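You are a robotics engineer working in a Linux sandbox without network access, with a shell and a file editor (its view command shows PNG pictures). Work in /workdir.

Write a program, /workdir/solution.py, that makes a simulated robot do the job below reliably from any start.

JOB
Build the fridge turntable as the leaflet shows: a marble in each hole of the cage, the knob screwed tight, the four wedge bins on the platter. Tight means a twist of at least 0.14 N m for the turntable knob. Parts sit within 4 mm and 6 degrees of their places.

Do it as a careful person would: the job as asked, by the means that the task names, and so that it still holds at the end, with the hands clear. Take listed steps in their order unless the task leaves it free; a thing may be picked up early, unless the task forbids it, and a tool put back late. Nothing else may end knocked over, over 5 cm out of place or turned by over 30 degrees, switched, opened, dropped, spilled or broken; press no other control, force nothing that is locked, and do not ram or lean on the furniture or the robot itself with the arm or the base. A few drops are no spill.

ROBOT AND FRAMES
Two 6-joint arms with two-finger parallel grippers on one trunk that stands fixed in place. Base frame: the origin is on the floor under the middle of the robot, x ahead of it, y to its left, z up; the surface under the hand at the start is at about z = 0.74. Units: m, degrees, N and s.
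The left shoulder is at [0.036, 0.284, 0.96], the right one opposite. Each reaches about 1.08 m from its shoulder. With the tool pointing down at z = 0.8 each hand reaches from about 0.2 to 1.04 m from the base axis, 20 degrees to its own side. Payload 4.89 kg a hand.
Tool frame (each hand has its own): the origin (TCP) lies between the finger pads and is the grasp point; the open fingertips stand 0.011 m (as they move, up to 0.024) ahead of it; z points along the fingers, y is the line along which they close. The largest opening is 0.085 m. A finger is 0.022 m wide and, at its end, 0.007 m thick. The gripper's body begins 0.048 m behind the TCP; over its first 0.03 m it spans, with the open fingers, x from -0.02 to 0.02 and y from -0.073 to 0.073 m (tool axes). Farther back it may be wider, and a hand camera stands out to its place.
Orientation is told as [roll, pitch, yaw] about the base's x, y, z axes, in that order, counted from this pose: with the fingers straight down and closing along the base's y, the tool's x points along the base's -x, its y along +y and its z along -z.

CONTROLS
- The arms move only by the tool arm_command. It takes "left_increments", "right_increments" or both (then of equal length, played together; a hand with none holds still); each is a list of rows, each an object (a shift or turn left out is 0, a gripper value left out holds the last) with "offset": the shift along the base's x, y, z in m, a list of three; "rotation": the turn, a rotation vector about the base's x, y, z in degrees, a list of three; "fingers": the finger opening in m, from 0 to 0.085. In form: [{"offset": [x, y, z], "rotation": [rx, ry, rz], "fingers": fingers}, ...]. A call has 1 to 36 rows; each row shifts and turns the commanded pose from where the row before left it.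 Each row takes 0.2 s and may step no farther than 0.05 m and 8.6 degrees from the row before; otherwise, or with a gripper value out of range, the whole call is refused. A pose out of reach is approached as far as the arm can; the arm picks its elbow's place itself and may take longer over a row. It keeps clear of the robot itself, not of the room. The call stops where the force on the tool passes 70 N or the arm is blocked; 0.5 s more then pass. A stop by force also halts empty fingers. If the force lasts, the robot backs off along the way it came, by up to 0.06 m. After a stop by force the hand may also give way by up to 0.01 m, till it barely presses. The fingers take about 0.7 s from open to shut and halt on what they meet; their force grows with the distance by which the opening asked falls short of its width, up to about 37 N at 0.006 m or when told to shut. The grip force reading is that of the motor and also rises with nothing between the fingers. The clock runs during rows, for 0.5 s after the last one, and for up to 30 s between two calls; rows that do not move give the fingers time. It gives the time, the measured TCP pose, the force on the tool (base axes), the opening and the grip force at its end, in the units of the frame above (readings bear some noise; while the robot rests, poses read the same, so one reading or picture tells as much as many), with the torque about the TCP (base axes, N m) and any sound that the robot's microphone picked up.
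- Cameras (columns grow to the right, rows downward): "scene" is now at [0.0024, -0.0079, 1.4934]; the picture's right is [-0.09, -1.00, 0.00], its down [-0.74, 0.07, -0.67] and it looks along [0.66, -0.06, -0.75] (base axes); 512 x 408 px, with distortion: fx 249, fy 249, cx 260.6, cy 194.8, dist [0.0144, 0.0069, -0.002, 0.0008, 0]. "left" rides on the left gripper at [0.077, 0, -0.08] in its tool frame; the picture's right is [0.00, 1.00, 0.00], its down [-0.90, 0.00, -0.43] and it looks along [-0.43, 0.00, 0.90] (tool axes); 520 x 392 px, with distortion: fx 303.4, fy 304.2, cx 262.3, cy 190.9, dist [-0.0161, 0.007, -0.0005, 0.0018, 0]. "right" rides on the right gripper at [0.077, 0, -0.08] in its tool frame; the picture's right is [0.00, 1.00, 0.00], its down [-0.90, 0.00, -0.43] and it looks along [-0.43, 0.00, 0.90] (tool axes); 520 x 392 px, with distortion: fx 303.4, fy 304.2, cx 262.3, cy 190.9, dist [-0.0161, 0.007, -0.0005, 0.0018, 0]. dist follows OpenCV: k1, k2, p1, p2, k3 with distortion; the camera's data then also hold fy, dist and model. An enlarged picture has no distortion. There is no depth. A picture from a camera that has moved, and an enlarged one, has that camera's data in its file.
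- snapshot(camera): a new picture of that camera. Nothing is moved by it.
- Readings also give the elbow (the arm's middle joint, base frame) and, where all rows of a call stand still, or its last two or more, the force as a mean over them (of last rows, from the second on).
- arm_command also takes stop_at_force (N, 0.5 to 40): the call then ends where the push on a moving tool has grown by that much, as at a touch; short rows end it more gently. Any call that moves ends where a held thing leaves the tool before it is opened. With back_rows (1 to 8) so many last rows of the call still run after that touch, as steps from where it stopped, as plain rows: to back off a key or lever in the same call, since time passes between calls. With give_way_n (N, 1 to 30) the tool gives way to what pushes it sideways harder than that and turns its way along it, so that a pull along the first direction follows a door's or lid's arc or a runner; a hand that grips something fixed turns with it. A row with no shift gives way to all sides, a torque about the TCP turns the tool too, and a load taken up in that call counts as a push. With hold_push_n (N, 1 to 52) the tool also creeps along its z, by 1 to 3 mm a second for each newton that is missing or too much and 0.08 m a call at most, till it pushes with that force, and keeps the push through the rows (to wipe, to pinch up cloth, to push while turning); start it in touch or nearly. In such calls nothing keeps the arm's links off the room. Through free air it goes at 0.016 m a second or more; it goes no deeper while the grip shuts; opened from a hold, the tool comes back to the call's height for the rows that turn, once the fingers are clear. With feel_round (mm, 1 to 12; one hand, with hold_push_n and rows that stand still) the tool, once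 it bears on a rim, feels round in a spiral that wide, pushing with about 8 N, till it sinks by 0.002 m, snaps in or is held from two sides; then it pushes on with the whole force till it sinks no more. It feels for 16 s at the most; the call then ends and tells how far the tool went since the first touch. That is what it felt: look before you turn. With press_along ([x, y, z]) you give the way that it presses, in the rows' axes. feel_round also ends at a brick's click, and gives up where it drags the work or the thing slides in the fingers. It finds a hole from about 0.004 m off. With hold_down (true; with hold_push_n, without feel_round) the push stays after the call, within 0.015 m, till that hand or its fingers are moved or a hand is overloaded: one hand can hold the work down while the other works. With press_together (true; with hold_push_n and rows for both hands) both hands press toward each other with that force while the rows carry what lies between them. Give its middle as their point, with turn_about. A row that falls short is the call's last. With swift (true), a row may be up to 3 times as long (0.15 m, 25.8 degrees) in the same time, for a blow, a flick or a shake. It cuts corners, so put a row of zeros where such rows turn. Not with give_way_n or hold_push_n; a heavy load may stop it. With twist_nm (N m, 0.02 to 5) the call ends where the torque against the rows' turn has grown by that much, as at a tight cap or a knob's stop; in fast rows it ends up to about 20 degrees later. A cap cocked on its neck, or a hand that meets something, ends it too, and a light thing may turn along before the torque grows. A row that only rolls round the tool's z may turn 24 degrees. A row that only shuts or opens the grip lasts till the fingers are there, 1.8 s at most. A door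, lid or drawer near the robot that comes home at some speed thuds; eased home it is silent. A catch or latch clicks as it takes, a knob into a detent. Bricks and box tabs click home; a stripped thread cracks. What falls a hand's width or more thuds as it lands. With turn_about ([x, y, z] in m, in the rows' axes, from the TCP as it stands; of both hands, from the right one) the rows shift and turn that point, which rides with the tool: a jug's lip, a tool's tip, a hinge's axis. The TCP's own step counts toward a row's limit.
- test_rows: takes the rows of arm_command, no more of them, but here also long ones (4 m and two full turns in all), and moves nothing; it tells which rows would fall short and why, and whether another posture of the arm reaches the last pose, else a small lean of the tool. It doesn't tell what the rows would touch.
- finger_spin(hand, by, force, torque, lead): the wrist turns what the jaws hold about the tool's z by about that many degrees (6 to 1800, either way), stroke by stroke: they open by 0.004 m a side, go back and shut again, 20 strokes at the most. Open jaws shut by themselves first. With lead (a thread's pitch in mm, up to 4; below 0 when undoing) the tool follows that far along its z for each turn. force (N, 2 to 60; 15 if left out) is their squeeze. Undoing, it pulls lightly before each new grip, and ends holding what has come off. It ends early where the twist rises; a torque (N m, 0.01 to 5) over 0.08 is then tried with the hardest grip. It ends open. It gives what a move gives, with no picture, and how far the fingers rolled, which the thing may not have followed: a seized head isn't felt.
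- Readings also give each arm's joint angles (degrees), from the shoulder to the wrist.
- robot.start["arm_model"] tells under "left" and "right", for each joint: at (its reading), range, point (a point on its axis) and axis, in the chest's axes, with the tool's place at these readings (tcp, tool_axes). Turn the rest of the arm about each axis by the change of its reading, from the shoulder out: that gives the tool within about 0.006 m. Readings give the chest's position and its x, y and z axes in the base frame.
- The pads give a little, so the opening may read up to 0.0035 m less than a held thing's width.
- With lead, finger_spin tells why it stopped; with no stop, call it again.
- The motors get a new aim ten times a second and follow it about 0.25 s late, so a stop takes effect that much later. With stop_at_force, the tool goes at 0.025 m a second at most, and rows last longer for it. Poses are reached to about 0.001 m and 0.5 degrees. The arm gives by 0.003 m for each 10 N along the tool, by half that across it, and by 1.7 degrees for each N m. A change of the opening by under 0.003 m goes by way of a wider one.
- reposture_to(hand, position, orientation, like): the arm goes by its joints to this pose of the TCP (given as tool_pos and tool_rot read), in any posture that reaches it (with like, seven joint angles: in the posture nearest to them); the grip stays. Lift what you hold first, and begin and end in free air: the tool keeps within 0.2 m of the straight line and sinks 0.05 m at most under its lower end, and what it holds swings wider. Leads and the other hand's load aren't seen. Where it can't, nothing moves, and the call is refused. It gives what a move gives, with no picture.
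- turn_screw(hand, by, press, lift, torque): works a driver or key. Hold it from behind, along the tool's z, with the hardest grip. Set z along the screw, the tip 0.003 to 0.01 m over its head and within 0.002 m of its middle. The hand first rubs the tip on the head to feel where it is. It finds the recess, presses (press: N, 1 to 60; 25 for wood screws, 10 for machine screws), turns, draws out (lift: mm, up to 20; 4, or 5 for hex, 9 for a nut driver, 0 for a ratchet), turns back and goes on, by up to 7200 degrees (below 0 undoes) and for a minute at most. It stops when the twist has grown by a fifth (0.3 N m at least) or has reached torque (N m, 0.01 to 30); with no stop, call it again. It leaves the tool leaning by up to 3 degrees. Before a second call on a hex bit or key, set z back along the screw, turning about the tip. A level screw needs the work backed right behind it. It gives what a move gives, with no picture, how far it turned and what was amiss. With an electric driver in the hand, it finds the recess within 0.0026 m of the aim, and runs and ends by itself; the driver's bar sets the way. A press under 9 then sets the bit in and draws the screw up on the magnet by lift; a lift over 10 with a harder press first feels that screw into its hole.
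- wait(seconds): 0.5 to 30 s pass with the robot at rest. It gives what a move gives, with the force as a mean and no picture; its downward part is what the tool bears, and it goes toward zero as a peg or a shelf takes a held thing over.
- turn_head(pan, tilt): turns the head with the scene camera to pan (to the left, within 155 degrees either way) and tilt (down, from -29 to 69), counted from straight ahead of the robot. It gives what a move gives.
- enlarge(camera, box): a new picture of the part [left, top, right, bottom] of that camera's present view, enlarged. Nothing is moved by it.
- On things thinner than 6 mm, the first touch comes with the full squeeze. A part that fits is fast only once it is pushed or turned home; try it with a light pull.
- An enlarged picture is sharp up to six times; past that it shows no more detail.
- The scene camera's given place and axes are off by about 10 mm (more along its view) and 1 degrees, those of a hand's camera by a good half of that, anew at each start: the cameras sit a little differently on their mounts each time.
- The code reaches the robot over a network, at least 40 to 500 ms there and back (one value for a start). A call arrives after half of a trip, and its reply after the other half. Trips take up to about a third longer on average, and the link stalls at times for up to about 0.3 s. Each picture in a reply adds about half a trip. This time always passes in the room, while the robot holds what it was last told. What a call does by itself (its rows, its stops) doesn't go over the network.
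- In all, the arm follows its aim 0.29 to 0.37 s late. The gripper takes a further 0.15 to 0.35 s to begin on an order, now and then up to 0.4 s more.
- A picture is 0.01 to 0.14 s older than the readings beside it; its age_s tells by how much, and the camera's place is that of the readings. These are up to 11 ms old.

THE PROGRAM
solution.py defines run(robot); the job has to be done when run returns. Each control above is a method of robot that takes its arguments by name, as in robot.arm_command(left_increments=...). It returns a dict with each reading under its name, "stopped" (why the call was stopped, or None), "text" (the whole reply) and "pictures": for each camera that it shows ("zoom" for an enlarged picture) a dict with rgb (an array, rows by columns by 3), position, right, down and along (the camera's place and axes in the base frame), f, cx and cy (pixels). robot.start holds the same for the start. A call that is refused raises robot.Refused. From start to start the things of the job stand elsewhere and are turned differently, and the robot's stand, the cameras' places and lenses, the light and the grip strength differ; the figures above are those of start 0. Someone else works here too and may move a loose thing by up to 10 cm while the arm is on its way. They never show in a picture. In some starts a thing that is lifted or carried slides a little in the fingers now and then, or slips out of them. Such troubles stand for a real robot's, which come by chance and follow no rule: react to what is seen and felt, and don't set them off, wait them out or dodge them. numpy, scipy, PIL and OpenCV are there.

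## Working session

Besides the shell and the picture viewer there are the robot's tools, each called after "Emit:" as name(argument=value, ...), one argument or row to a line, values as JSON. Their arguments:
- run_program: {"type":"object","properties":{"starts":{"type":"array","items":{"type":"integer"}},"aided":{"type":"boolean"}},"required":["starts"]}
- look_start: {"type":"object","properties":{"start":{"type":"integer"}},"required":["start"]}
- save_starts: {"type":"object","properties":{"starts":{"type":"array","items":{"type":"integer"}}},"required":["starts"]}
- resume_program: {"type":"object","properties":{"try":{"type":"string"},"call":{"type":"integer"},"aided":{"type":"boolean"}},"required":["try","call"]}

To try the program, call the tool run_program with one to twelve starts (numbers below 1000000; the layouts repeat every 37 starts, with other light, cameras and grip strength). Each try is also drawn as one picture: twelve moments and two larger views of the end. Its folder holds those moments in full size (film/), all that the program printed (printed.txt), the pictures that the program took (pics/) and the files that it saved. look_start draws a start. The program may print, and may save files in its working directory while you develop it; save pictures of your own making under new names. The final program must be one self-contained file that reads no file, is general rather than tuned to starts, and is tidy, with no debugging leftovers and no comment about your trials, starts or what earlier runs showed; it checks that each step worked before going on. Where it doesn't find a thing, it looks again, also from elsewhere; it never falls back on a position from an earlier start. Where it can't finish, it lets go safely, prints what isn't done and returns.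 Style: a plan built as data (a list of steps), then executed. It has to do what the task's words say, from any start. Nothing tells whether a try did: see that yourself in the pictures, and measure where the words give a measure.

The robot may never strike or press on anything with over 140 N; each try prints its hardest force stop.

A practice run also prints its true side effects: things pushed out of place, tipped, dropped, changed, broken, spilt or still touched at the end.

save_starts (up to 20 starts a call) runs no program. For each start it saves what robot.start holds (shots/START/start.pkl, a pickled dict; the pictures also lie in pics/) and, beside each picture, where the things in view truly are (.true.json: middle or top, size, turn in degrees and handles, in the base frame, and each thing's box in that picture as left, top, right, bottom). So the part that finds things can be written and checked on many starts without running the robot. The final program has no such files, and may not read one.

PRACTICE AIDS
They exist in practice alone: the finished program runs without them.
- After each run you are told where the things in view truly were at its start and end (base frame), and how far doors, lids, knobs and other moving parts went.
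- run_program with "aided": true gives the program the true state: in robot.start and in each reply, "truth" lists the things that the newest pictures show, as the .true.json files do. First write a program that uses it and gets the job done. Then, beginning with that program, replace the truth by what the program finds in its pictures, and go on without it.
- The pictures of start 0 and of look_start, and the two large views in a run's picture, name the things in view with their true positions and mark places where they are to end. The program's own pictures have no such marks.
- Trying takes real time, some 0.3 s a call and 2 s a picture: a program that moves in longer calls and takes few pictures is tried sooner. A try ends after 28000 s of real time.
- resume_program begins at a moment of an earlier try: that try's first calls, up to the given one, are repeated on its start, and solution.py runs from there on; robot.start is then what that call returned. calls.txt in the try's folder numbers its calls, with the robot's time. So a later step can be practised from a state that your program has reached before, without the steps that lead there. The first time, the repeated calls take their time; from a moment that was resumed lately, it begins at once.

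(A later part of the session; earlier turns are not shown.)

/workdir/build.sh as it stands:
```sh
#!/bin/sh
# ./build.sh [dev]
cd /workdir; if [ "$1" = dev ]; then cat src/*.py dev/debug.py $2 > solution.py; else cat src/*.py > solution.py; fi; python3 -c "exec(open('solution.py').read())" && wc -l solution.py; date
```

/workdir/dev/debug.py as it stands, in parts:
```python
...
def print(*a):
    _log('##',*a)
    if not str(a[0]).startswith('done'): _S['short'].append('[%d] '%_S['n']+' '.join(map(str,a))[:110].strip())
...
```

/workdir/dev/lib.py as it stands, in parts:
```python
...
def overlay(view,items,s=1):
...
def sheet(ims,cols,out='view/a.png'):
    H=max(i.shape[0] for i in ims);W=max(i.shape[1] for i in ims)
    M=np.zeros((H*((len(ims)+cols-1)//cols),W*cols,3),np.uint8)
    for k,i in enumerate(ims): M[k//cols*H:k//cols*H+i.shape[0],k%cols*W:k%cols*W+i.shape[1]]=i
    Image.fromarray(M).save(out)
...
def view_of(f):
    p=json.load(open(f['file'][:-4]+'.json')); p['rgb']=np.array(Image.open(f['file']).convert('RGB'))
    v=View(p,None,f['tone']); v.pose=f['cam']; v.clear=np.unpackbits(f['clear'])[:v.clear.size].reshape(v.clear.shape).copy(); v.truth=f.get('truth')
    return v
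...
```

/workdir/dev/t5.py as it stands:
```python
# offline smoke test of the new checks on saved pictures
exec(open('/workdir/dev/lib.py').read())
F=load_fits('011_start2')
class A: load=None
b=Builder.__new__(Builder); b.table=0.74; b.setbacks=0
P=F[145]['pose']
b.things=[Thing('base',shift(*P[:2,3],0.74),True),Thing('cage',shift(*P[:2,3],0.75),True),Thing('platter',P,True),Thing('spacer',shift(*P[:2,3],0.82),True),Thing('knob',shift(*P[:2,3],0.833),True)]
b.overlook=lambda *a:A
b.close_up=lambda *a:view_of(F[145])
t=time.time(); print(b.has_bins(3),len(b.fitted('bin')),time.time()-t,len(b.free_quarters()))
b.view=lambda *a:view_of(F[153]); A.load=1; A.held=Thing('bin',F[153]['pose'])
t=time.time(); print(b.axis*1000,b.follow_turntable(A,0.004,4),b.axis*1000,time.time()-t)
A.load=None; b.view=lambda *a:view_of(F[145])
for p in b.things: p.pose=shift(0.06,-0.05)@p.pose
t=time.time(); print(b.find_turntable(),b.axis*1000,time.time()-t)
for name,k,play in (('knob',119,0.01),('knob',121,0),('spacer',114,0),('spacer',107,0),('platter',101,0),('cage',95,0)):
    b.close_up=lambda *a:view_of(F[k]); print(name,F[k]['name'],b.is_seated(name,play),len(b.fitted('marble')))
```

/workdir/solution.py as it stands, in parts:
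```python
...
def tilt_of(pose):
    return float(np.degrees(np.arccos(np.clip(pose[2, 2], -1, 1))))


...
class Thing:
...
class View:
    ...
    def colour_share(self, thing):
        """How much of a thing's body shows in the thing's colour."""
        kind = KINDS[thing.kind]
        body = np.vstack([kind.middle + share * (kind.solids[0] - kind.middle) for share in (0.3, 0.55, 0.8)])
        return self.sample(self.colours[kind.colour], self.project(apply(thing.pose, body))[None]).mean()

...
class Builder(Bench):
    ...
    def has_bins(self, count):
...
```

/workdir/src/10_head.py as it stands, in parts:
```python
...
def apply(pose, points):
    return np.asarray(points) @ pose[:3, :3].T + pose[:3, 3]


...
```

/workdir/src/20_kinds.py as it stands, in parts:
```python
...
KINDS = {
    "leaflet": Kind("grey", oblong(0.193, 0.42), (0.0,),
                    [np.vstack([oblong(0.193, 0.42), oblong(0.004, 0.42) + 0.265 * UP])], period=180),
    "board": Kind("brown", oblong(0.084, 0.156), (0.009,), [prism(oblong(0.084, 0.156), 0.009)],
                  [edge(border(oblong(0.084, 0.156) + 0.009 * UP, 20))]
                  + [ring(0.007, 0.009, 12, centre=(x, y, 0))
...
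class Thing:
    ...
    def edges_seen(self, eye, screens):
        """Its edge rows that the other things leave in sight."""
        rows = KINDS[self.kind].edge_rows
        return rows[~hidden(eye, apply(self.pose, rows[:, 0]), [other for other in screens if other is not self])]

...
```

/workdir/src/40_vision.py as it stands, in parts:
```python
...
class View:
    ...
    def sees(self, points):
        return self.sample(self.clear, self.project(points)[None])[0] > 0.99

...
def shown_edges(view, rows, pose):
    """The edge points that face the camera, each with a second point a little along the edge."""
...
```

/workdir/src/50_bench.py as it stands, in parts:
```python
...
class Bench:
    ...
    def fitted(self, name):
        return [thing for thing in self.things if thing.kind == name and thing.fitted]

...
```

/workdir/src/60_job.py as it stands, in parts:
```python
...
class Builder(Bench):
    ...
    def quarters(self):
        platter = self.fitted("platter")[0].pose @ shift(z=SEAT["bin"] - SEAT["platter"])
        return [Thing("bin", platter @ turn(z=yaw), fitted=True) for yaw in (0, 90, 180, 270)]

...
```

```bash
cd /workdir && cat src/60_job.py src/90_plan.py
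```

```text
# ---------------------------------------------------------------------------------- handling

# For round parts: the height of the pads' lowest corner and of their contact, and the pitches allowed.
ANY_PITCH = (0, -12, 12, -24, 24, -35, 35, -45, 45)
ROUND_GRIPS = {"cage": (0.0085, 0.0135, (35, -35)), "marble": (-0.007, 0.0, ANY_PITCH),
               "platter": (0.026, 0.040, ANY_PITCH[:7]), "spacer": (0.002, 0.007, ANY_PITCH),
               "knob": (0.011, 0.022, ANY_PITCH)}
HOVER = 0.035
OVERLOOKS = [(0, -16), (60, -8), (-60, -8), (0, 8)]
TIGHT = 0.22    # N m, with a margin over the 0.14 asked for


def pinch(width, contact_height, pitch):
    """The tool pose, relative to a contact point, that keeps the pads' lowest corner that far below it."""
    sine, cosine = abs(np.sin(np.radians(pitch))), np.cos(np.radians(pitch))
    even = min(contact_height / (sine + cosine), PAD_HALF_WIDTH)
    from_side = np.interp(abs(pitch), (0, 35), (PAD_HALF_WIDTH, even))
    from_tip = (contact_height - from_side * sine) / cosine
    return attitude(0, pitch) @ shift(x=np.sign(pitch) * (PAD_HALF_WIDTH - from_side),
                                      z=from_tip - fingertip(width))


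def grips(thing):
    """The ways to take hold of a thing: tool poses, each with a cost."""
    width = KINDS[thing.kind].width
    if thing.kind == "bin":
        wall = BIN_INSET + BIN_WALL / 2
        sites = [(turn(z=angle - 90) @ shift(y=BIN_RADIUS - BIN_WALL / 2), abs(angle - 45) / 20)
                 for angle in (45, 30, 60)]
        sites += [(shift(0.058, wall), 2.0), (shift(wall, 0.058) @ turn(z=90), 2.0)]
        for (site, cost), yaw, pitch in itertools.product(sites, (0, 180), ANY_PITCH):
            yield (thing.pose @ site @ shift(z=BIN_HEIGHT - 0.011) @ turn(z=yaw) @ pinch(width, 0.015, pitch),
                   cost + abs(pitch) / 20)
        return
    lowest, contact, pitches = ROUND_GRIPS[thing.kind]
    for yaw, pitch in itertools.product(range(0, 360, 12), pitches):
        yield (thing.pose @ shift(z=contact) @ turn(z=yaw) @ pinch(width, contact - lowest, pitch),
               abs(pitch - pitches[0]) / 20)


def crowding(gap):
    """The cost of a pose that leaves this little room."""
    return 8 * max(1 - gap / 0.016, 0) ** 2


class Builder(Bench):
    """Takes parts up and sets them in their places."""

    def __init__(self, robot):
        super().__init__(robot)
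        self.setbacks = 0
        self.failed_grips = []
        self.twist_felt = False

    @property
    def axis(self):
        return self.fitted("base")[0].origin

    def seat(self, name):
        return shift(*self.axis[:2], self.table + SEAT[name])

    # ---- choosing

    def best_place(self, arm, load, places, tool, skip=None):
        """Of the (part pose, cost) places, the one that suits a load held so, and its tool pose."""
        name = load.kind
        things = [thing for thing in self.without(skip) if not (thing.fitted and thing.kind in ("cage", "platter"))]
        body = hand_points(round(KINDS[name].width + 0.008, 3))
        options = []
        for place, cost in places:
            goal = place @ (shift(*-load.origin) if name == "marble" else inverse(load.pose))
            above = shift(z=max(self.table + POST_TOP + 0.02 - place[2, 3], 0.03)) @ goal
            if arm.reaches(goal) and arm.reaches(above):
                gap = clearance(apply(shift(z=0.006) @ goal, body), things)
                if gap > 0.002:
                    roll = abs(arm.posture(goal)[1] - arm.posture(tool)[1])
                    options.append((cost + crowding(2 * gap) + roll / 150, place, goal))
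        return min(options, key=lambda option: option[0], default=None)

    def best_grip(self, arm, thing, places, lean=90):
        """The grip and opening with which this arm can best take the thing to one of the places."""
        things = self.without(thing)
        options = []
        for tool, cost in grips(thing):
            if 180 - tilt_of(tool) < lean and arm.reaches(tool) and arm.reaches(shift(z=0.08) @ tool):
                cost += sum(3 for failed in self.failed_grips
                            if apart(failed[:3, 3], tool[:3, 3]) < 0.02 and abs(failed[:3, 1] @ tool[:3, 1]) > 0.85)
                for extra, penalty in ((0.016, 0.0), (0.008, 1.0)):
                    opening = round(KINDS[thing.kind].width + extra, 3)
                    gap = clearance(apply(tool, hand_points(opening)), things)
                    if gap > 0.001:
                        roll = abs(arm.posture(tool)[1])
                        options.append((cost + penalty + crowding(gap) + roll / 150, tool, opening))
        best = None
        for cost, tool, opening in sorted(options, key=lambda option: option[0])[:60]:
            if best and cost > best[0] - 0.3:
                break
            place = self.best_place(arm, Thing(thing.kind, inverse(tool) @ thing.pose), places, tool, thing)
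            if place and (not best or cost + place[0] < best[0]):
                best = (cost + place[0], tool, opening)
        return best and best[1:]

    def free_places(self, name, near, skip=None):
        """Places on bare table, in easy reach, where a part can be put down."""
        kind = KINDS[name]
        things = self.without(skip)
        spots = []
        for x, y in itertools.product(np.arange(0.42, 0.85, 0.03), np.arange(-0.54, 0.55, 0.03)):
            middle = np.array([x, y, self.table + 0.004])
            column, row = ((middle[:2] - MAP_CORNER) / MAP_CELL).astype(int)
            reach = int((kind.size + 0.04) / MAP_CELL)
            room = min(clearance(middle + np.outer((0, 0.03), UP), things, 0.2) - kind.size, 0.06)
            room = min(room, apart(middle, self.axis) - 0.125 - kind.size)
            if room > 0.02 and self.table_map[row - reach:row + reach, column - reach:column + reach].all():
                far = max(max(apart(middle, arm.root) for arm in self.arms) - 0.8, 0)
                spots.append((apart(middle, near) - 5 * room + far, middle))
        places = []
        for cost, middle in sorted(spots, key=lambda entry: entry[0])[:3]:
            stand = shift(*middle[:2], self.table - kind.corners[:, 2].min())
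            for yaw in range(0, 360, 30):
                if name == "marble":
                    places.append((stand @ attitude(yaw), cost))
                else:
                    awkward = abs(wrap(yaw - 135)) / 90 if name == "bin" else 0.0
                    places.append((stand @ turn(z=yaw) @ shift(*-kind.middle[:2]), cost + awkward))
        return places

    # ---- taking up and putting down

    def take(self, arm, thing, tool, opening):
        name = thing.kind
        self.travel(arm, shift(z=HOVER) @ tool, opening)
        arm.rest()
        seen = thing.pose
        self.measure(arm, thing)
        moved = thing.middle - apply(seen, KINDS[name].middle)
        if np.linalg.norm(moved) > 0.004:
            raise Setback(f"the {name} has moved")
        tool = shift(*moved) @ tool
        self.failed_grips.append(tool)
        arm.settle(shift(z=HOVER) @ tool, 0.001)
        if arm.lower(arm.pose[2, 3] - tool[2, 3], step=0.003) and arm.pose[2, 3] - tool[2, 3] > 0.003:
            raise Setback(f"the fingers met something on the way to the {name}")
        arm.grip(0.0)
        if abs(arm.opening - KINDS[name].width) > min(0.0035, 0.7 * KINDS[name].width):
            arm.grip(opening)
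            raise Setback(f"the fingers did not close on the {name}")
        self.failed_grips.pop()
        self.things.remove(thing)
        arm.load = Thing(name, inverse(arm.pose) @ thing.pose)
        arm.rise(0.02, step=0.008)

    def check_hold(self, arm):
        """Measures how the part lies in the fingers now."""
        arm.rest()
        held, tool = arm.held, arm.pose
        pads = tool @ shift(z=fingertip(arm.opening) - 0.01)
        turns = {"marble": (0, 0, 0), "knob": (0, 10, 15)}.get(held.kind, (1, 10, 1.5))
        pose, share = fit(self.close_up(arm, held), held, (0.008, 0.001, 0.008) + turns, pads)
        if share < 0.5:
            raise Setback(f"the {held.kind} lies askew in the fingers")
        arm.load.pose = inverse(tool) @ pose

    def follow_turntable(self, arm, reach, spin):
        """Looks for the turntable, as far as it is built, within `reach` of where it was. Tells if it is there."""
        view, base = self.view(arm), self.fitted("base")[0]
        screens = self.assembly() + ([arm.held] if arm.load else [])
        rows = []
        for part in self.assembly():
            if part.kind in ("base", "cage", "platter", "bin"):
                on_base = inverse(base.pose) @ part.pose
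                rows.append(part.edges_seen(view.eye, screens) @ on_base[:3, :3].T + np.outer((1, 0, 0), on_base[:3, 3]))
        pose, share = fit(view, base, (reach, reach, 0, 0, 0, spin), rows=np.vstack(rows))
        if share > 0.45:
            move = pose @ inverse(base.pose)
            for part in self.assembly():
                part.pose = move @ part.pose
        return share > 0.45

    def carry(self, arm, places, height, standoff=(0.0, 0.0, 0.0)):
        """Brings the load to hang exactly `height` over the best of places(), by way of a standoff."""
        for checks in range(4):
            choice = self.best_place(arm, arm.load, places(), arm.aim)
            if not choice:
                raise Setback(f"the {arm.load.kind} cannot be set down as it is held")
            _, place, goal = choice
            goal = shift(z=height) @ goal
            near = shift(*place[:3, :3] @ standoff) @ goal
            change = np.abs(apply(near, CUBE * 0.05) - apply(arm.pose, CUBE * 0.05)).max()
            if checks and change < 0.012:
                arm.settle(goal)
                return
            if change > 0.03:
                self.travel(arm, near)
            else:
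                arm.move(near, step=0.01)
            self.check_hold(arm)
            if arm.load.kind != "platter" and not self.follow_turntable(arm, 0.004, 4):
                raise Setback("the turntable is no longer where it was seen")
        raise Setback(f"the {arm.load.kind} does not stay put in the fingers")

    def let_go(self, arm):
        thing = arm.held
        arm.grip(KINDS[thing.kind].width + 0.009)
        arm.rise(0.04, step=0.008)
        return thing

    def put_down(self, arm):
        """Sets the load on a free spot of the table."""
        choice = self.best_place(arm, arm.load, self.free_places(arm.load.kind, arm.pose[:3, 3]), arm.aim)
        if not choice:
            raise Setback(f"there is no free spot for the {arm.load.kind}")
        self.travel(arm, shift(z=0.03) @ choice[2])
        arm.lower(0.036, step=0.002)
        self.things.append(self.let_go(arm))
        return self.things[-1]

    def move_aside(self, arm, thing):
        grip = self.best_grip(arm, thing, self.free_places(thing.kind, thing.middle, thing))
        if not grip:
            raise Setback(f"the {arm.name} hand cannot get at the {thing.kind}")
        self.take(arm, thing, *grip)
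        return self.put_down(arm)

    def ready(self, arm):
        if arm.mount_error is None:
            self.calibrate(arm, (self.fitted("cage") or self.find("cage"))[0])
        return arm

    def fetch(self, name, places, lean=90):
        """Takes up a loose part so that it can go to one of the places, by way of a nearer spot if need be."""
        found = sorted(self.find(name), key=lambda thing: thing.middle[1])
        thing = found[self.setbacks // 2 % len(found)]
        arm = self.nearest_arm(thing.middle)
        for _ in range(3):
            thing = self.inspect(self.ready(arm), thing)
            grip = self.best_grip(arm, thing, places, lean)
            if grip:
                self.take(arm, thing, *grip)
                return arm
            if self.best_grip(self.other(arm), thing, places, lean):
                arm = self.other(arm)
            else:
                thing = self.move_aside(arm, thing)
        raise Setback(f"neither hand can bring the {name} to its place")

    # ---- the steps

    def get_bearings(self):
        """Surveys the table, calibrates a hand camera on the cage and the head camera on that."""
        head = self.survey()
        rough = [(thing.kind, thing.middle) for thing in self.things if thing.kind in LOOSE_KINDS]
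        cage = self.find("cage")[0]
        arm = self.nearest_arm(cage.middle)
        cage = self.inspect(arm, cage)
        self.ready(arm)
        self.table = cage.origin[2]
        self.things = [thing for thing in self.things if thing.kind != "marble"]
        before = list(self.things)
        base = self.inspect(arm, self.find("base")[0])
        exact = [cage, base] + [thing for thing in self.without(base, *before) if thing.kind != "cage"]
        pairs = []
        for thing in exact:
            alike = [middle for kind, middle in rough if kind == thing.kind and apart(middle, thing.middle) < 0.05]
            if len(alike) == 1:
                pairs.append((alike[0], thing.middle))
        if pairs:
            self.align_head(head, pairs)
        base.fitted = True
        self.survey()

    def has_bearings(self):
        return bool(self.fitted("base"))

    def make_room(self):
        """Moves away the loose parts that would be under the platter or in the fingers' way."""
        for thing in self.crowders():
            arm = self.ready(self.nearest_arm(thing.middle))
            self.move_aside(arm, self.inspect(arm, thing))

    def crowders(self):
        line = self.seat("cage")[None, :3, 3]
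        return [thing for name in ("knob", "spacer", "bin") for thing in self.loose(name)
                if thing.distance(line)[0] < 0.122]

    def has_room(self):
        return not self.crowders()

    def post_places(self, name):
        return [(self.seat(name) @ turn(z=yaw), 0.0) for yaw in range(0, 360, 15)]

    def over_seat(self, thing):
        return thing.origin[2] - self.table - SEAT[thing.kind]

    def slide_on_post(self, name):
        arm = self.fetch(name, self.post_places(name))
        self.carry(arm, lambda: self.post_places(name), POST_TOP - SEAT[name] + 0.014)
        for stops in range(5):
            if not arm.lower(self.over_seat(arm.held) + 0.006, step=0.002, touch=5):
                raise Setback(f"the {name} meets no seat")
            if self.over_seat(arm.held) < 0.003:
                self.let_go(arm)
                return
            if stops:
                arm.feel_round()
        raise Setback(f"the {name} does not go down the post")

    def overlook(self, height, distance):
        """Brings a hand camera over the turntable: straight above it, or elsewhere after setbacks."""
        arm = next((arm for arm in self.arms if not self.parked(arm)), None) or self.nearest_arm(self.axis)
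        yaw, pitch = OVERLOOKS[self.setbacks % len(OVERLOOKS)]
        self.look_at(self.ready(arm), np.r_[self.axis[:2], self.table + height], distance, yaw, pitch)
        return arm

    def sits(self, view, part, spin, play=0.0):
        """Whether the part lies level in its place, at most `play` higher. Makes its pose exact."""
        large = KINDS[part.kind].size > 0.05
        rows = part.edges_seen(view.eye, self.fitted("knob") if part.kind == "bin" else [])
        part.pose = fit(view, part, (0.005, 0.005, play, 0, 0, spin), rows=rows)[0]
        free, share = fit(view, part, (0.003, 0.003, 0.006) + (3 * large,) * 3, rows=rows)
        over = Thing(part.kind, free).middle[2] - KINDS[part.kind].middle[2] - self.table - SEAT[part.kind]
        coloured = part.kind == "platter" or view.colour_share(part) > 0.3
        return share > 0.55 and coloured and -0.006 < over < 0.004 + play and tilt_of(free) < 4

    def is_seated(self, name, play=0.0):
        """Looks whether a part sits on the post, and notes it. Of the cage, also notes the marbles in it."""
        kind = KINDS[name]
        part = Thing(name, self.seat(name), fitted=True)
        view = self.close_up(self.overlook(SEAT[name], 0.2 + 0.8 * kind.size), part)
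        if not self.sits(view, part, kind.period / 2, play):
            return False
        self.things = [thing for thing in self.things if thing.kind != name] + [part]
        if name in ("cage", "platter"):
            self.fitted("base")[0].pose = shift(*part.origin[:2], self.table)
        if name == "cage":
            marbles = [Thing("marble", shift(*hole), fitted=True) for hole in self.holes()]
            self.things = self.without(*self.fitted("marble"))
            self.things += [marble for marble in marbles if view.colour_share(marble) > 0.5]
        return True

    def holes(self):
        return apply(self.fitted("cage")[0].pose, HOLES + MARBLE_RADIUS * UP)

    def free_holes(self):
        return [(shift(*hole) @ attitude(bearing(self.axis - hole) + off), abs(off) / 40)
                for hole in self.holes() if all(apart(hole, other.origin) > 0.02 for other in self.fitted("marble"))
                for off in (0, -20, 20, -35, 35)]

    def set_marble(self, count):
        if len(self.fitted("marble")) >= count:
            return
        arm = self.fetch("marble", self.free_holes())
        self.carry(arm, self.free_holes, 0.03)
        fingers_room = arm.pose[2, 3] - fingertip(arm.opening) - self.table - SEAT["cage"] - 0.0085
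        arm.lower(min(self.over_seat(arm.held), fingers_room), step=0.002, touch=3)
        self.let_go(arm)

    def has_marbles(self, count):
        return self.is_seated("cage") and len(self.fitted("marble")) >= count

    def start_knob(self):
        """Sets the knob on the post's tip and turns it, without letting go, till the thread has caught."""
        arm = self.fetch("knob", self.post_places("knob"), lean=5)
        wound_back = attitude(arm.heading(self.axis) + 145) @ arm.load.pose
        self.carry(arm, lambda: [(self.seat("knob") @ turn(z=bearing(wound_back[:3, 0])), 0.0)], THREAD + 0.014)
        if not arm.lower(0.022, step=0.0007, touch=3):
            raise Setback("the knob does not meet the post")
        pivot = arm.pose[:3, :3] @ (arm.load.origin * (1, 0, 1))
        arm.command([{"rotation": [0, 0, -8]}] * 36, hold_push_n=3, twist_nm=0.15, turn_about=pivot.tolist())
        arm.aim = arm.pose
        arm.check_load()
        self.let_go(arm)

    def knob_is_on(self):
        return self.is_seated("knob", play=THREAD)

    def tighten_knob(self):
        knob = self.fitted("knob")[0]
        arm = self.nearest_arm(self.axis)
        lowest, contact, _ = ROUND_GRIPS["knob"]
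        tool = (shift(*self.axis[:2], knob.origin[2] + contact) @ turn(z=arm.heading(self.axis))
                @ pinch(KINDS["knob"].width, contact - lowest, 0))
        self.travel(arm, shift(z=HOVER) @ tool, 0.052)
        arm.settle(tool)
        for _ in range(6):
            arm.reading = self.robot.finger_spin(hand=arm.name, by=1800, force=20, torque=TIGHT, lead=THREAD_PITCH_MM)
            arm.aim = arm.pose
            if arm.reading["stopped"]:
                break
        self.twist_felt = "rose to the torque" in (arm.reading["stopped"] or "")
        arm.rise(0.04)

    def knob_is_tight(self):
        return self.twist_felt and self.is_seated("knob")

    def quarters(self):
        platter = self.fitted("platter")[0].pose @ shift(z=SEAT["bin"] - SEAT["platter"])
        return [Thing("bin", platter @ turn(z=yaw), fitted=True) for yaw in (0, 90, 180, 270)]

    def free_quarters(self):
        """The places for a bin; the far ones on the right come first."""
        return [(place.pose, 1.1 + 10 * (place.middle - self.axis) @ (-1, 1, 0)) for place in self.quarters()
                if all(apart(place.middle, other.middle) > 0.04 for other in self.fitted("bin"))]

    def set_bin(self, count):
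        if len(self.fitted("bin")) >= count:
            return
        arm = self.fetch("bin", self.free_quarters())
        self.carry(arm, self.free_quarters, 0.024, standoff=(0.012, 0.012, 0.012))
        arm.lower(0.028)
        if self.over_seat(arm.held) > 0.003:
            raise Setback("the bin does not go down into its quarter")
        self.let_go(arm)

    def has_bins(self, count):
        platter = self.fitted("platter")[0]
        view = self.close_up(self.overlook(0.06, 0.3), platter, 0.03)
        self.things = self.without(*self.fitted("bin"))
        bins = [place for place in self.quarters() if view.colour_share(place) > 0.3]
        self.things += [place for place in bins if self.sits(view, place, 6)]
        pose, share = fit(view, platter, (0.003, 0.003, 0, 0, 0, 6), rows=platter.edges_seen(view.eye, self.assembly()))
        if share > 0.5:
            platter.pose = pose
        return len(self.fitted("bin")) >= count

    def empty_hands(self):
        for arm in self.arms:
            if arm.load:
                self.put_down(arm)

    def find_turntable(self):
        return self.has_bearings() and self.follow_turntable(self.overlook(0.02, 0.42), 0.11, 25)


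# ---------------------------------------------------------------------------------- the plan

@dataclass
class Step:
    title: str
    do: callable
    is_done: callable
    arguments: tuple = ()


PLAN = [
    Step("find the parts", Builder.get_bearings, Builder.has_bearings),
    Step("cage on the post", Builder.slide_on_post, Builder.is_seated, ("cage",)),
    *(Step(f"marble {n} in the cage", Builder.set_marble, Builder.has_marbles, (n,)) for n in range(1, 9)),
    Step("room for the platter", Builder.make_room, Builder.has_room),
    Step("platter on the marbles", Builder.slide_on_post, Builder.is_seated, ("platter",)),
    Step("spacer on the post", Builder.slide_on_post, Builder.is_seated, ("spacer",)),
    Step("knob on the thread", Builder.start_knob, Builder.knob_is_on),
    Step("knob screwed tight", Builder.tighten_knob, Builder.knob_is_tight),
    *(Step(f"bin {n} on the platter", Builder.set_bin, Builder.has_bins, (n,)) for n in range(1, 5)),
]
ATTEMPTS = 5


def attempt(builder, action, *arguments):
    """Runs an action and gives its result, or None after a setback."""
    try:
        return action(builder, *arguments)
    except (Setback, builder.robot.Refused) as setback:
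        print(f"  setback: {setback}")
        return None


def carry_out(builder, step):
    for builder.setbacks in range(ATTEMPTS):
        attempt(builder, step.do, *step.arguments)
        attempt(builder, Builder.empty_hands)
        if attempt(builder, step.is_done, *step.arguments):
            return True
        if attempt(builder, Builder.find_turntable) and attempt(builder, step.is_done, *step.arguments):
            return True
        attempt(builder, Builder.survey)
    return False


def run(robot):
    builder = Builder(robot)
    for index, step in enumerate(PLAN):
        if not carry_out(builder, step):
            print("Not done:", "; ".join(rest.title for rest in PLAN[index:]))
            break
        print("done:", step.title)
    for arm in builder.arms:
        attempt(builder, Builder.park, arm)
```

```bash
cd /workdir && cat dev/t6.py && cat dev/lib.py && cat dev/debug.py && ls runs
```

```text
s=open('/workdir/dev/t5.py').read(); exec(s[:s.index('t=time.time()')])
_f=fit
def fit(v,t,*a,**k):
    p,q=_f(v,t,*a,**k); print(t.kind,round(q,2),(Thing(t.kind,p).middle-t.middle)*1000,round(tilt_of(p),1),v.colour_share(t)); return p,q
v=view_of(F[145]); print([v.colour_share(q) for q in b.quarters()])
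b.has_bins(3)
sheet([overlay(v,[]),np.dstack([v.colours['green']*255]*3).astype(np.uint8)],2)
T=v.tone-v.table_tone
for u in ((170,220),(380,260),(260,350),(370,200),(170,125)): print(T[u[1],u[0]])
import glob,pickle,time,sys
exec(''.join(open(f).read() for f in sorted(glob.glob('/workdir/src/*.py'))))
from PIL import Image
np.set_printoptions(precision=2,suppress=True,linewidth=170)
def overlay(view,items,s=1):
    im=cv2.resize(np.clip(view.rgb*(0.6+0.4*view.clear[...,None])+30*(1-view.clear[...,None]),0,255).astype(np.uint8),None,fx=s,fy=s,interpolation=cv2.INTER_CUBIC)
    for name,pose in items:
        pts=shown_edges(view,KINDS[name].edge_rows,pose)[0] if len(KINDS[name].edges) else KINDS[name].corners
        for q in view.project(apply(pose,pts)):
            q=((q+0.5)*s-0.5).round().astype(int)
            if 0<=q[0]<im.shape[1] and 0<=q[1]<im.shape[0]:
                if len(KINDS[name].edges): im[q[1],q[0]]=(255,0,255)
                else: cv2.circle(im,tuple(map(int,q)),2,(255,0,0),-1)
    return im
def sheet(ims,cols,out='view/a.png'):
    H=max(i.shape[0] for i in ims);W=max(i.shape[1] for i in ims)
    M=np.zeros((H*((len(ims)+cols-1)//cols),W*cols,3),np.uint8)
    for k,i in enumerate(ims): M[k//cols*H:k//cols*H+i.shape[0],k%cols*W:k%cols*W+i.shape[1]]=i
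    Image.fromarray(M).save(out)
NAMES={'turntable base':'base','marble cage':'cage','marble':'marble','turntable platter':'platter','spacer':'spacer','wedge bin':'bin','turntable knob':'knob','marble board':'board','turntable leaflet':'leaflet'}
import json,os
def load_fits(run):
    F=pickle.load(open(f'/workdir/runs/{run}/fits.pkl','rb'))
    files=sorted(f for f in glob.glob(f'/workdir/runs/{run}/pics/*.png'))
    files=[f for f in files if not os.path.basename(f).startswith('000_')]
    files.sort(key=lambda f:int(os.path.basename(f).split('_')[0]))
    for f in F: f['file']=files[f['ord']-1] if f['ord'] else None
    return F
def view_of(f):
    p=json.load(open(f['file'][:-4]+'.json')); p['rgb']=np.array(Image.open(f['file']).convert('RGB'))
    v=View(p,None,f['tone']); v.pose=f['cam']; v.clear=np.unpackbits(f['clear'])[:v.clear.size].reshape(v.clear.shape).copy(); v.truth=f.get('truth')
    return v
def true_err(f,pose):
    name=f['name']; c=KINDS[name].corners; m=apply(pose,(c.min(0)+c.max(0))/2)
    T=[t for t in f.get('truth') or [] if NAMES.get(t['name'])==name]
    if not T: return None
    t=min(T,key=lambda t:np.linalg.norm(t['centre']-m)); return (m-t['centre'])*1000
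def refit(f,v=None): return fit(v or view_of(f),Thing(f['name'],f['guess']),f['spans'],f['frame'],f.get('rows'))


# ===== development wrapper
import pickle as _pk, builtins as _bi, traceback as _tb, time as _time
np.set_printoptions(precision=1,suppress=True,linewidth=200)
_NAMES={'turntable base':'base','marble cage':'cage','marble':'marble','turntable platter':'platter','spacer':'spacer','wedge bin':'bin','turntable knob':'knob','marble board':'board','turntable leaflet':'leaflet'}
_S=dict(n=0,pics=0,clock=0,truth=None,fits=[],lines=[],short=[],states={},builder=None)
def _log(*a):
    _S['lines'].append('[%d %.0fs] '%(_S['n'],_S['clock'])+' '.join(map(str,a)))
def print(*a):
    _log('##',*a)
    if not str(a[0]).startswith('done'): _S['short'].append('[%d] '%_S['n']+' '.join(map(str,a))[:110].strip())
class _Robot:
    def __init__(s,r): s.r=r; s.start=r.start; s.Refused=r.Refused
    def __getattr__(s,k):
        def f(**kw):
            r=getattr(s.r,k)(**kw); _S['n']+=1; _S['clock']=r.get('clock',_S['clock'])
            if r.get('pictures'):
                _S['pics']+=1; _S['truth']=r.get('truth')
                for p in r['pictures'].values(): p['ord']=_S['pics']; p['truth']=r.get('truth')
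            else:
                extra=[l[:130] for l in r['text'].split('\n') if not l.startswith(('left_','right_','chest','head','clock','left joints','right joints','waited'))]
                h=kw.get('hand') or ('left' if 'left_increments' in kw else 'right')
                opts={a:b for a,b in kw.items() if 'incr' not in a}
                if k!='wait' and (extra or opts) or any('sound' in l or 'heard' in l for l in extra): _log('   ',k,h,opts,r[h+'_tool_pos'],r[h+'_tool_rot'],'F',r[h+'_force'],'Tz',r[h+'_ft_torque'][2],'w',r[h+'_width'],extra)
                _S.setdefault('all',[]).append('[%d] %s %s %s w%s J%s %s'%(_S['n'],k,r[h+'_tool_pos'],r[h+'_tool_rot'],r[h+'_width'],r[h+'_joint angles'],[l for l in r['text'].split('\n') if not l.startswith(('left','right','chest','head','clock'))]))
            return r
        return f
_vi=View.__init__
def _vinit(s,p,*a,**k): _vi(s,p,*a,**k); s.ord=p.get('ord'); s.truth=p.get('truth')
View.__init__=_vinit
_fit=fit
def fit(view,thing,spans,frame=None,rows=None):
    name,guess=thing.kind,thing.pose
    p,s=_fit(view,thing,spans,frame,rows)
    c=KINDS[name].corners; mid=(c.min(0)+c.max(0))/2; m=apply(p,mid); e=''
    T=[t for t in view.truth or [] if _NAMES.get(t['name'])==name]
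    if T:
        t=min(T,key=lambda t:np.linalg.norm(t['centre']-m)); e='ERR %s truetilt %s'%((m-t['centre'])*1000,t['tilt'])+(' yawerr %.1f'%wrap(bearing(p[:3,0])-t['yaw'],KINDS[name].period) if KINDS[name].period else '')
    who=[f.name for f in _tb.extract_stack()[-3:-1]]
    _log('  fit#%d'%len(_S['fits']),'/'.join(who),name,'q %.2f'%s,'at',m*1000,'moved',(m-apply(guess,mid))*1000,'tilt %.1f yaw %.1f col %.2f'%(tilt_of(p),bearing(p[:3,0]),view.colour_share(Thing(name,p))),e)
    _S['fits'].append(dict(ord=view.ord,cam=view.pose.copy(),tone=view.table_tone,clear=np.packbits(view.clear),name=name,guess=guess,spans=spans,frame=frame,rows=None if rows is None else rows.astype('f4'),pose=p,q=s,truth=view.truth,who=who))
    return p,s
_sm=solve_mount
def solve_mount(v,p):
    r=_sm(v,p); _log('  mount',r[0][:3]*1000,r[0][3:].round(2).tolist(),r[1][:3,3]*1000,round(r[2],2),len(v)); return r
_ti=Bench.take_in
def _take_in(s,views):
    _ti(s,views); _log('  things pic',views[0].ord,' '.join('%s(%.0f,%.0f)'%(t.kind[:3],*t.middle[:2]*1000) for t in s.things if not t.fitted))
    _S['fits'].append(dict(ord=views[0].ord,cam=views[0].pose.copy(),tone=views[0].table_tone,clear=np.packbits(views[0].clear),name=None,things=[(t.kind,t.pose) for t in s.things],truth=views[0].truth))
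Bench.take_in=_take_in
_tk=Builder.take
def _take(s,arm,thing,tool,opening):
    _log('  take',arm.name,thing.kind,thing.middle*1000,'lean %.0f'%(180-tilt_of(tool)),'posture %.3f %.0f'%arm.posture(tool),'open',opening,'gap %.1f'%(1000*clearance(apply(tool,hand_points(opening)),s.without(thing))))
    _tk(s,arm,thing,tool,opening); _log('  taken w',arm.opening)
Builder.take=_take
_is=Builder.has_marbles
def _hm(s,c):
    r=_is(s,c); _log('  marbles',len(s.fitted('marble')),_S.get('cs',[])[-8:]); return r
for _st in PLAN:
    if _st.is_done is _is: _st.is_done=_hm
_cs=View.colour_share
def _csh(s,t):
    r=_cs(s,t); _S.setdefault('cs',[]).append(round(float(r),2)); return r
View.colour_share=_csh
_run=run
def run(robot):
    t0=_time.process_time()
    try: _run(_Robot(robot))
    except Exception: _log(_tb.format_exc()); _S['short'].append(_tb.format_exc()[-150:])
    open('moves.txt','w').write('\n'.join(_S.get('all',[]))+'\n'); open('log.txt','w').write('\n'.join(_S['lines'])+'\n'); _pk.dump(_S['fits'],open('fits.pkl','wb'))
    _bi.print(' | '.join(_S['short']),'| pics',_S['pics'],'cpu %.0f'%(_time.process_time()-t0))
001_start0
003_start0
004_start0
005_start0
006_start1
006_start11
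006_start2
006_start4
006_start5
006_start6
006_start7
006_start8
007_start0
007_start1
007_start5
008_start0
008_start2
008_start3
008_start4
009_start0
009_start2
009_start3
009_start4
010_start0
011_start2
011_start3
011_start4
011_start5
```

```bash
cd /workdir && cat dev/t5.py && python3 dev/t6.py
```

```text
# offline smoke test of the new checks on saved pictures
exec(open('/workdir/dev/lib.py').read())
F=load_fits('011_start2')
class A: load=None
b=Builder.__new__(Builder); b.table=0.74; b.setbacks=0
P=F[145]['pose']
b.things=[Thing('base',shift(*P[:2,3],0.74),True),Thing('cage',shift(*P[:2,3],0.75),True),Thing('platter',P,True),Thing('spacer',shift(*P[:2,3],0.82),True),Thing('knob',shift(*P[:2,3],0.833),True)]
b.overlook=lambda *a:A
b.close_up=lambda *a:view_of(F[145])
t=time.time(); print(b.has_bins(3),len(b.fitted('bin')),time.time()-t,len(b.free_quarters()))
b.view=lambda *a:view_of(F[153]); A.load=1; A.held=Thing('bin',F[153]['pose'])
t=time.time(); print(b.axis*1000,b.follow_turntable(A,0.004,4),b.axis*1000,time.time()-t)
A.load=None; b.view=lambda *a:view_of(F[145])
for p in b.things: p.pose=shift(0.06,-0.05)@p.pose
t=time.time(); print(b.find_turntable(),b.axis*1000,time.time()-t)
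for name,k,play in (('knob',119,0.01),('knob',121,0),('spacer',114,0),('spacer',107,0),('platter',101,0),('cage',95,0)):
    b.close_up=lambda *a:view_of(F[k]); print(name,F[k]['name'],b.is_seated(name,play),len(b.fitted('marble')))
[np.float32(1.0), np.float32(0.052380953), np.float32(1.0), np.float32(0.70383185)]
bin 0.07 [2.06 2.88 0.  ] 0.0 1.0
bin 0.07 [-0. -0. -0.] 0.0 1.0
bin 0.45 [-3.7  -1.43  0.  ] 0.0 1.0
bin 0.58 [0.4  0.14 0.72] 2.2 0.95714283
bin 0.0 [0. 0. 0.] 0.0 0.70383185
bin 0.0 [0. 0. 0.] 0.0 0.70383185
platter 0.78 [0.01 0.02 0.  ] 0.0 0.30125326
[-0.48  0.09 -0.52]
[-0.47  0.1  -0.35]
[-0.47  0.1  -0.26]
[-0.38  0.12 -0.19]
[-0.3   0.09 -0.06]
```

```bash
cd /workdir && cat > dev/t7.py <<'E'
s=open('/workdir/dev/t5.py').read(); exec(s[:s.index('t=time.time()')])
v=view_of(F[145])
for q in b.quarters():
    rows=q.edges_seen(v.eye,b.fitted('knob')); print(len(rows),len(KINDS['bin'].edge_rows), len(shown_edges(v,rows,q.pose)[0]), v.sees(apply(q.pose,rows[:,0])).mean())
print(F[145]['who'],F[145]['name'])
sheet([overlay(v,[('bin',q.pose) for q in b.quarters()],2)],1)
E
python3 dev/t7.py
```

```text
197 204 151 0.15736040609137056
204 204 163 0.6078431372549019
204 204 161 0.08333333333333333
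179 204 153 0.01675977653631285
['attempt', 'has_bins'] platter
```

View /workdir/view/a.png

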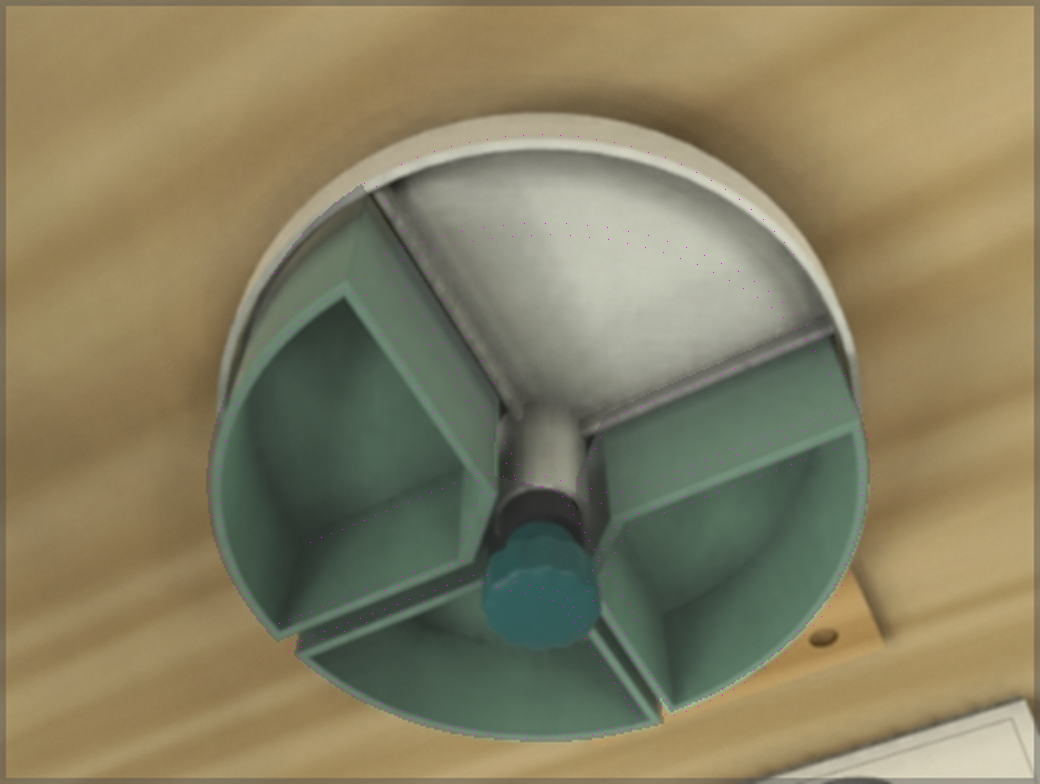

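```bash
cd /workdir && cat > dev/t6.py <<'E'
s=open('/workdir/dev/t5.py').read(); exec(s[:s.index('t=time.time()')])
_f=fit
def fit(v,t,*a,**k):
    p,q=_f(v,t,*a,**k); print(t.kind,round(q,2),(Thing(t.kind,p).middle-t.middle)*1000,round(tilt_of(p),1),v.colour_share(t)); return p,q
def fresh(*a):
    v=view_of(F[145]); v.clear[3:-3,3:-3]=1; return v
b.close_up=fresh
print(b.has_bins(3),len(b.fitted('bin')))
E
python3 dev/t6.py; ./build.sh dev && python3 -c "import ast;ast.parse(open('solution.py').read())" && python3 -m pyflakes solution.py | head
```

```text
bin 0.87 [-2.72  0.05  0.  ] 0.0 1.0
bin 0.93 [ 2.39 -0.4  -2.03] 1.0 1.0
bin 0.93 [ 2.42 -1.44  0.  ] 0.0 1.0
bin 0.91 [-0.81  1.    1.27] 0.8 1.0
bin 0.65 [3.6  2.35 0.  ] 0.0 0.70383185
bin 0.65 [-0.04  0.69 -0.08] 1.5 0.6817057
platter 0.78 [-0.03  0.13  0.  ] 0.0 0.30125326
True 3
1556 solution.py
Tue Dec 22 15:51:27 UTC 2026
python3.13: No module named pyflakes
```

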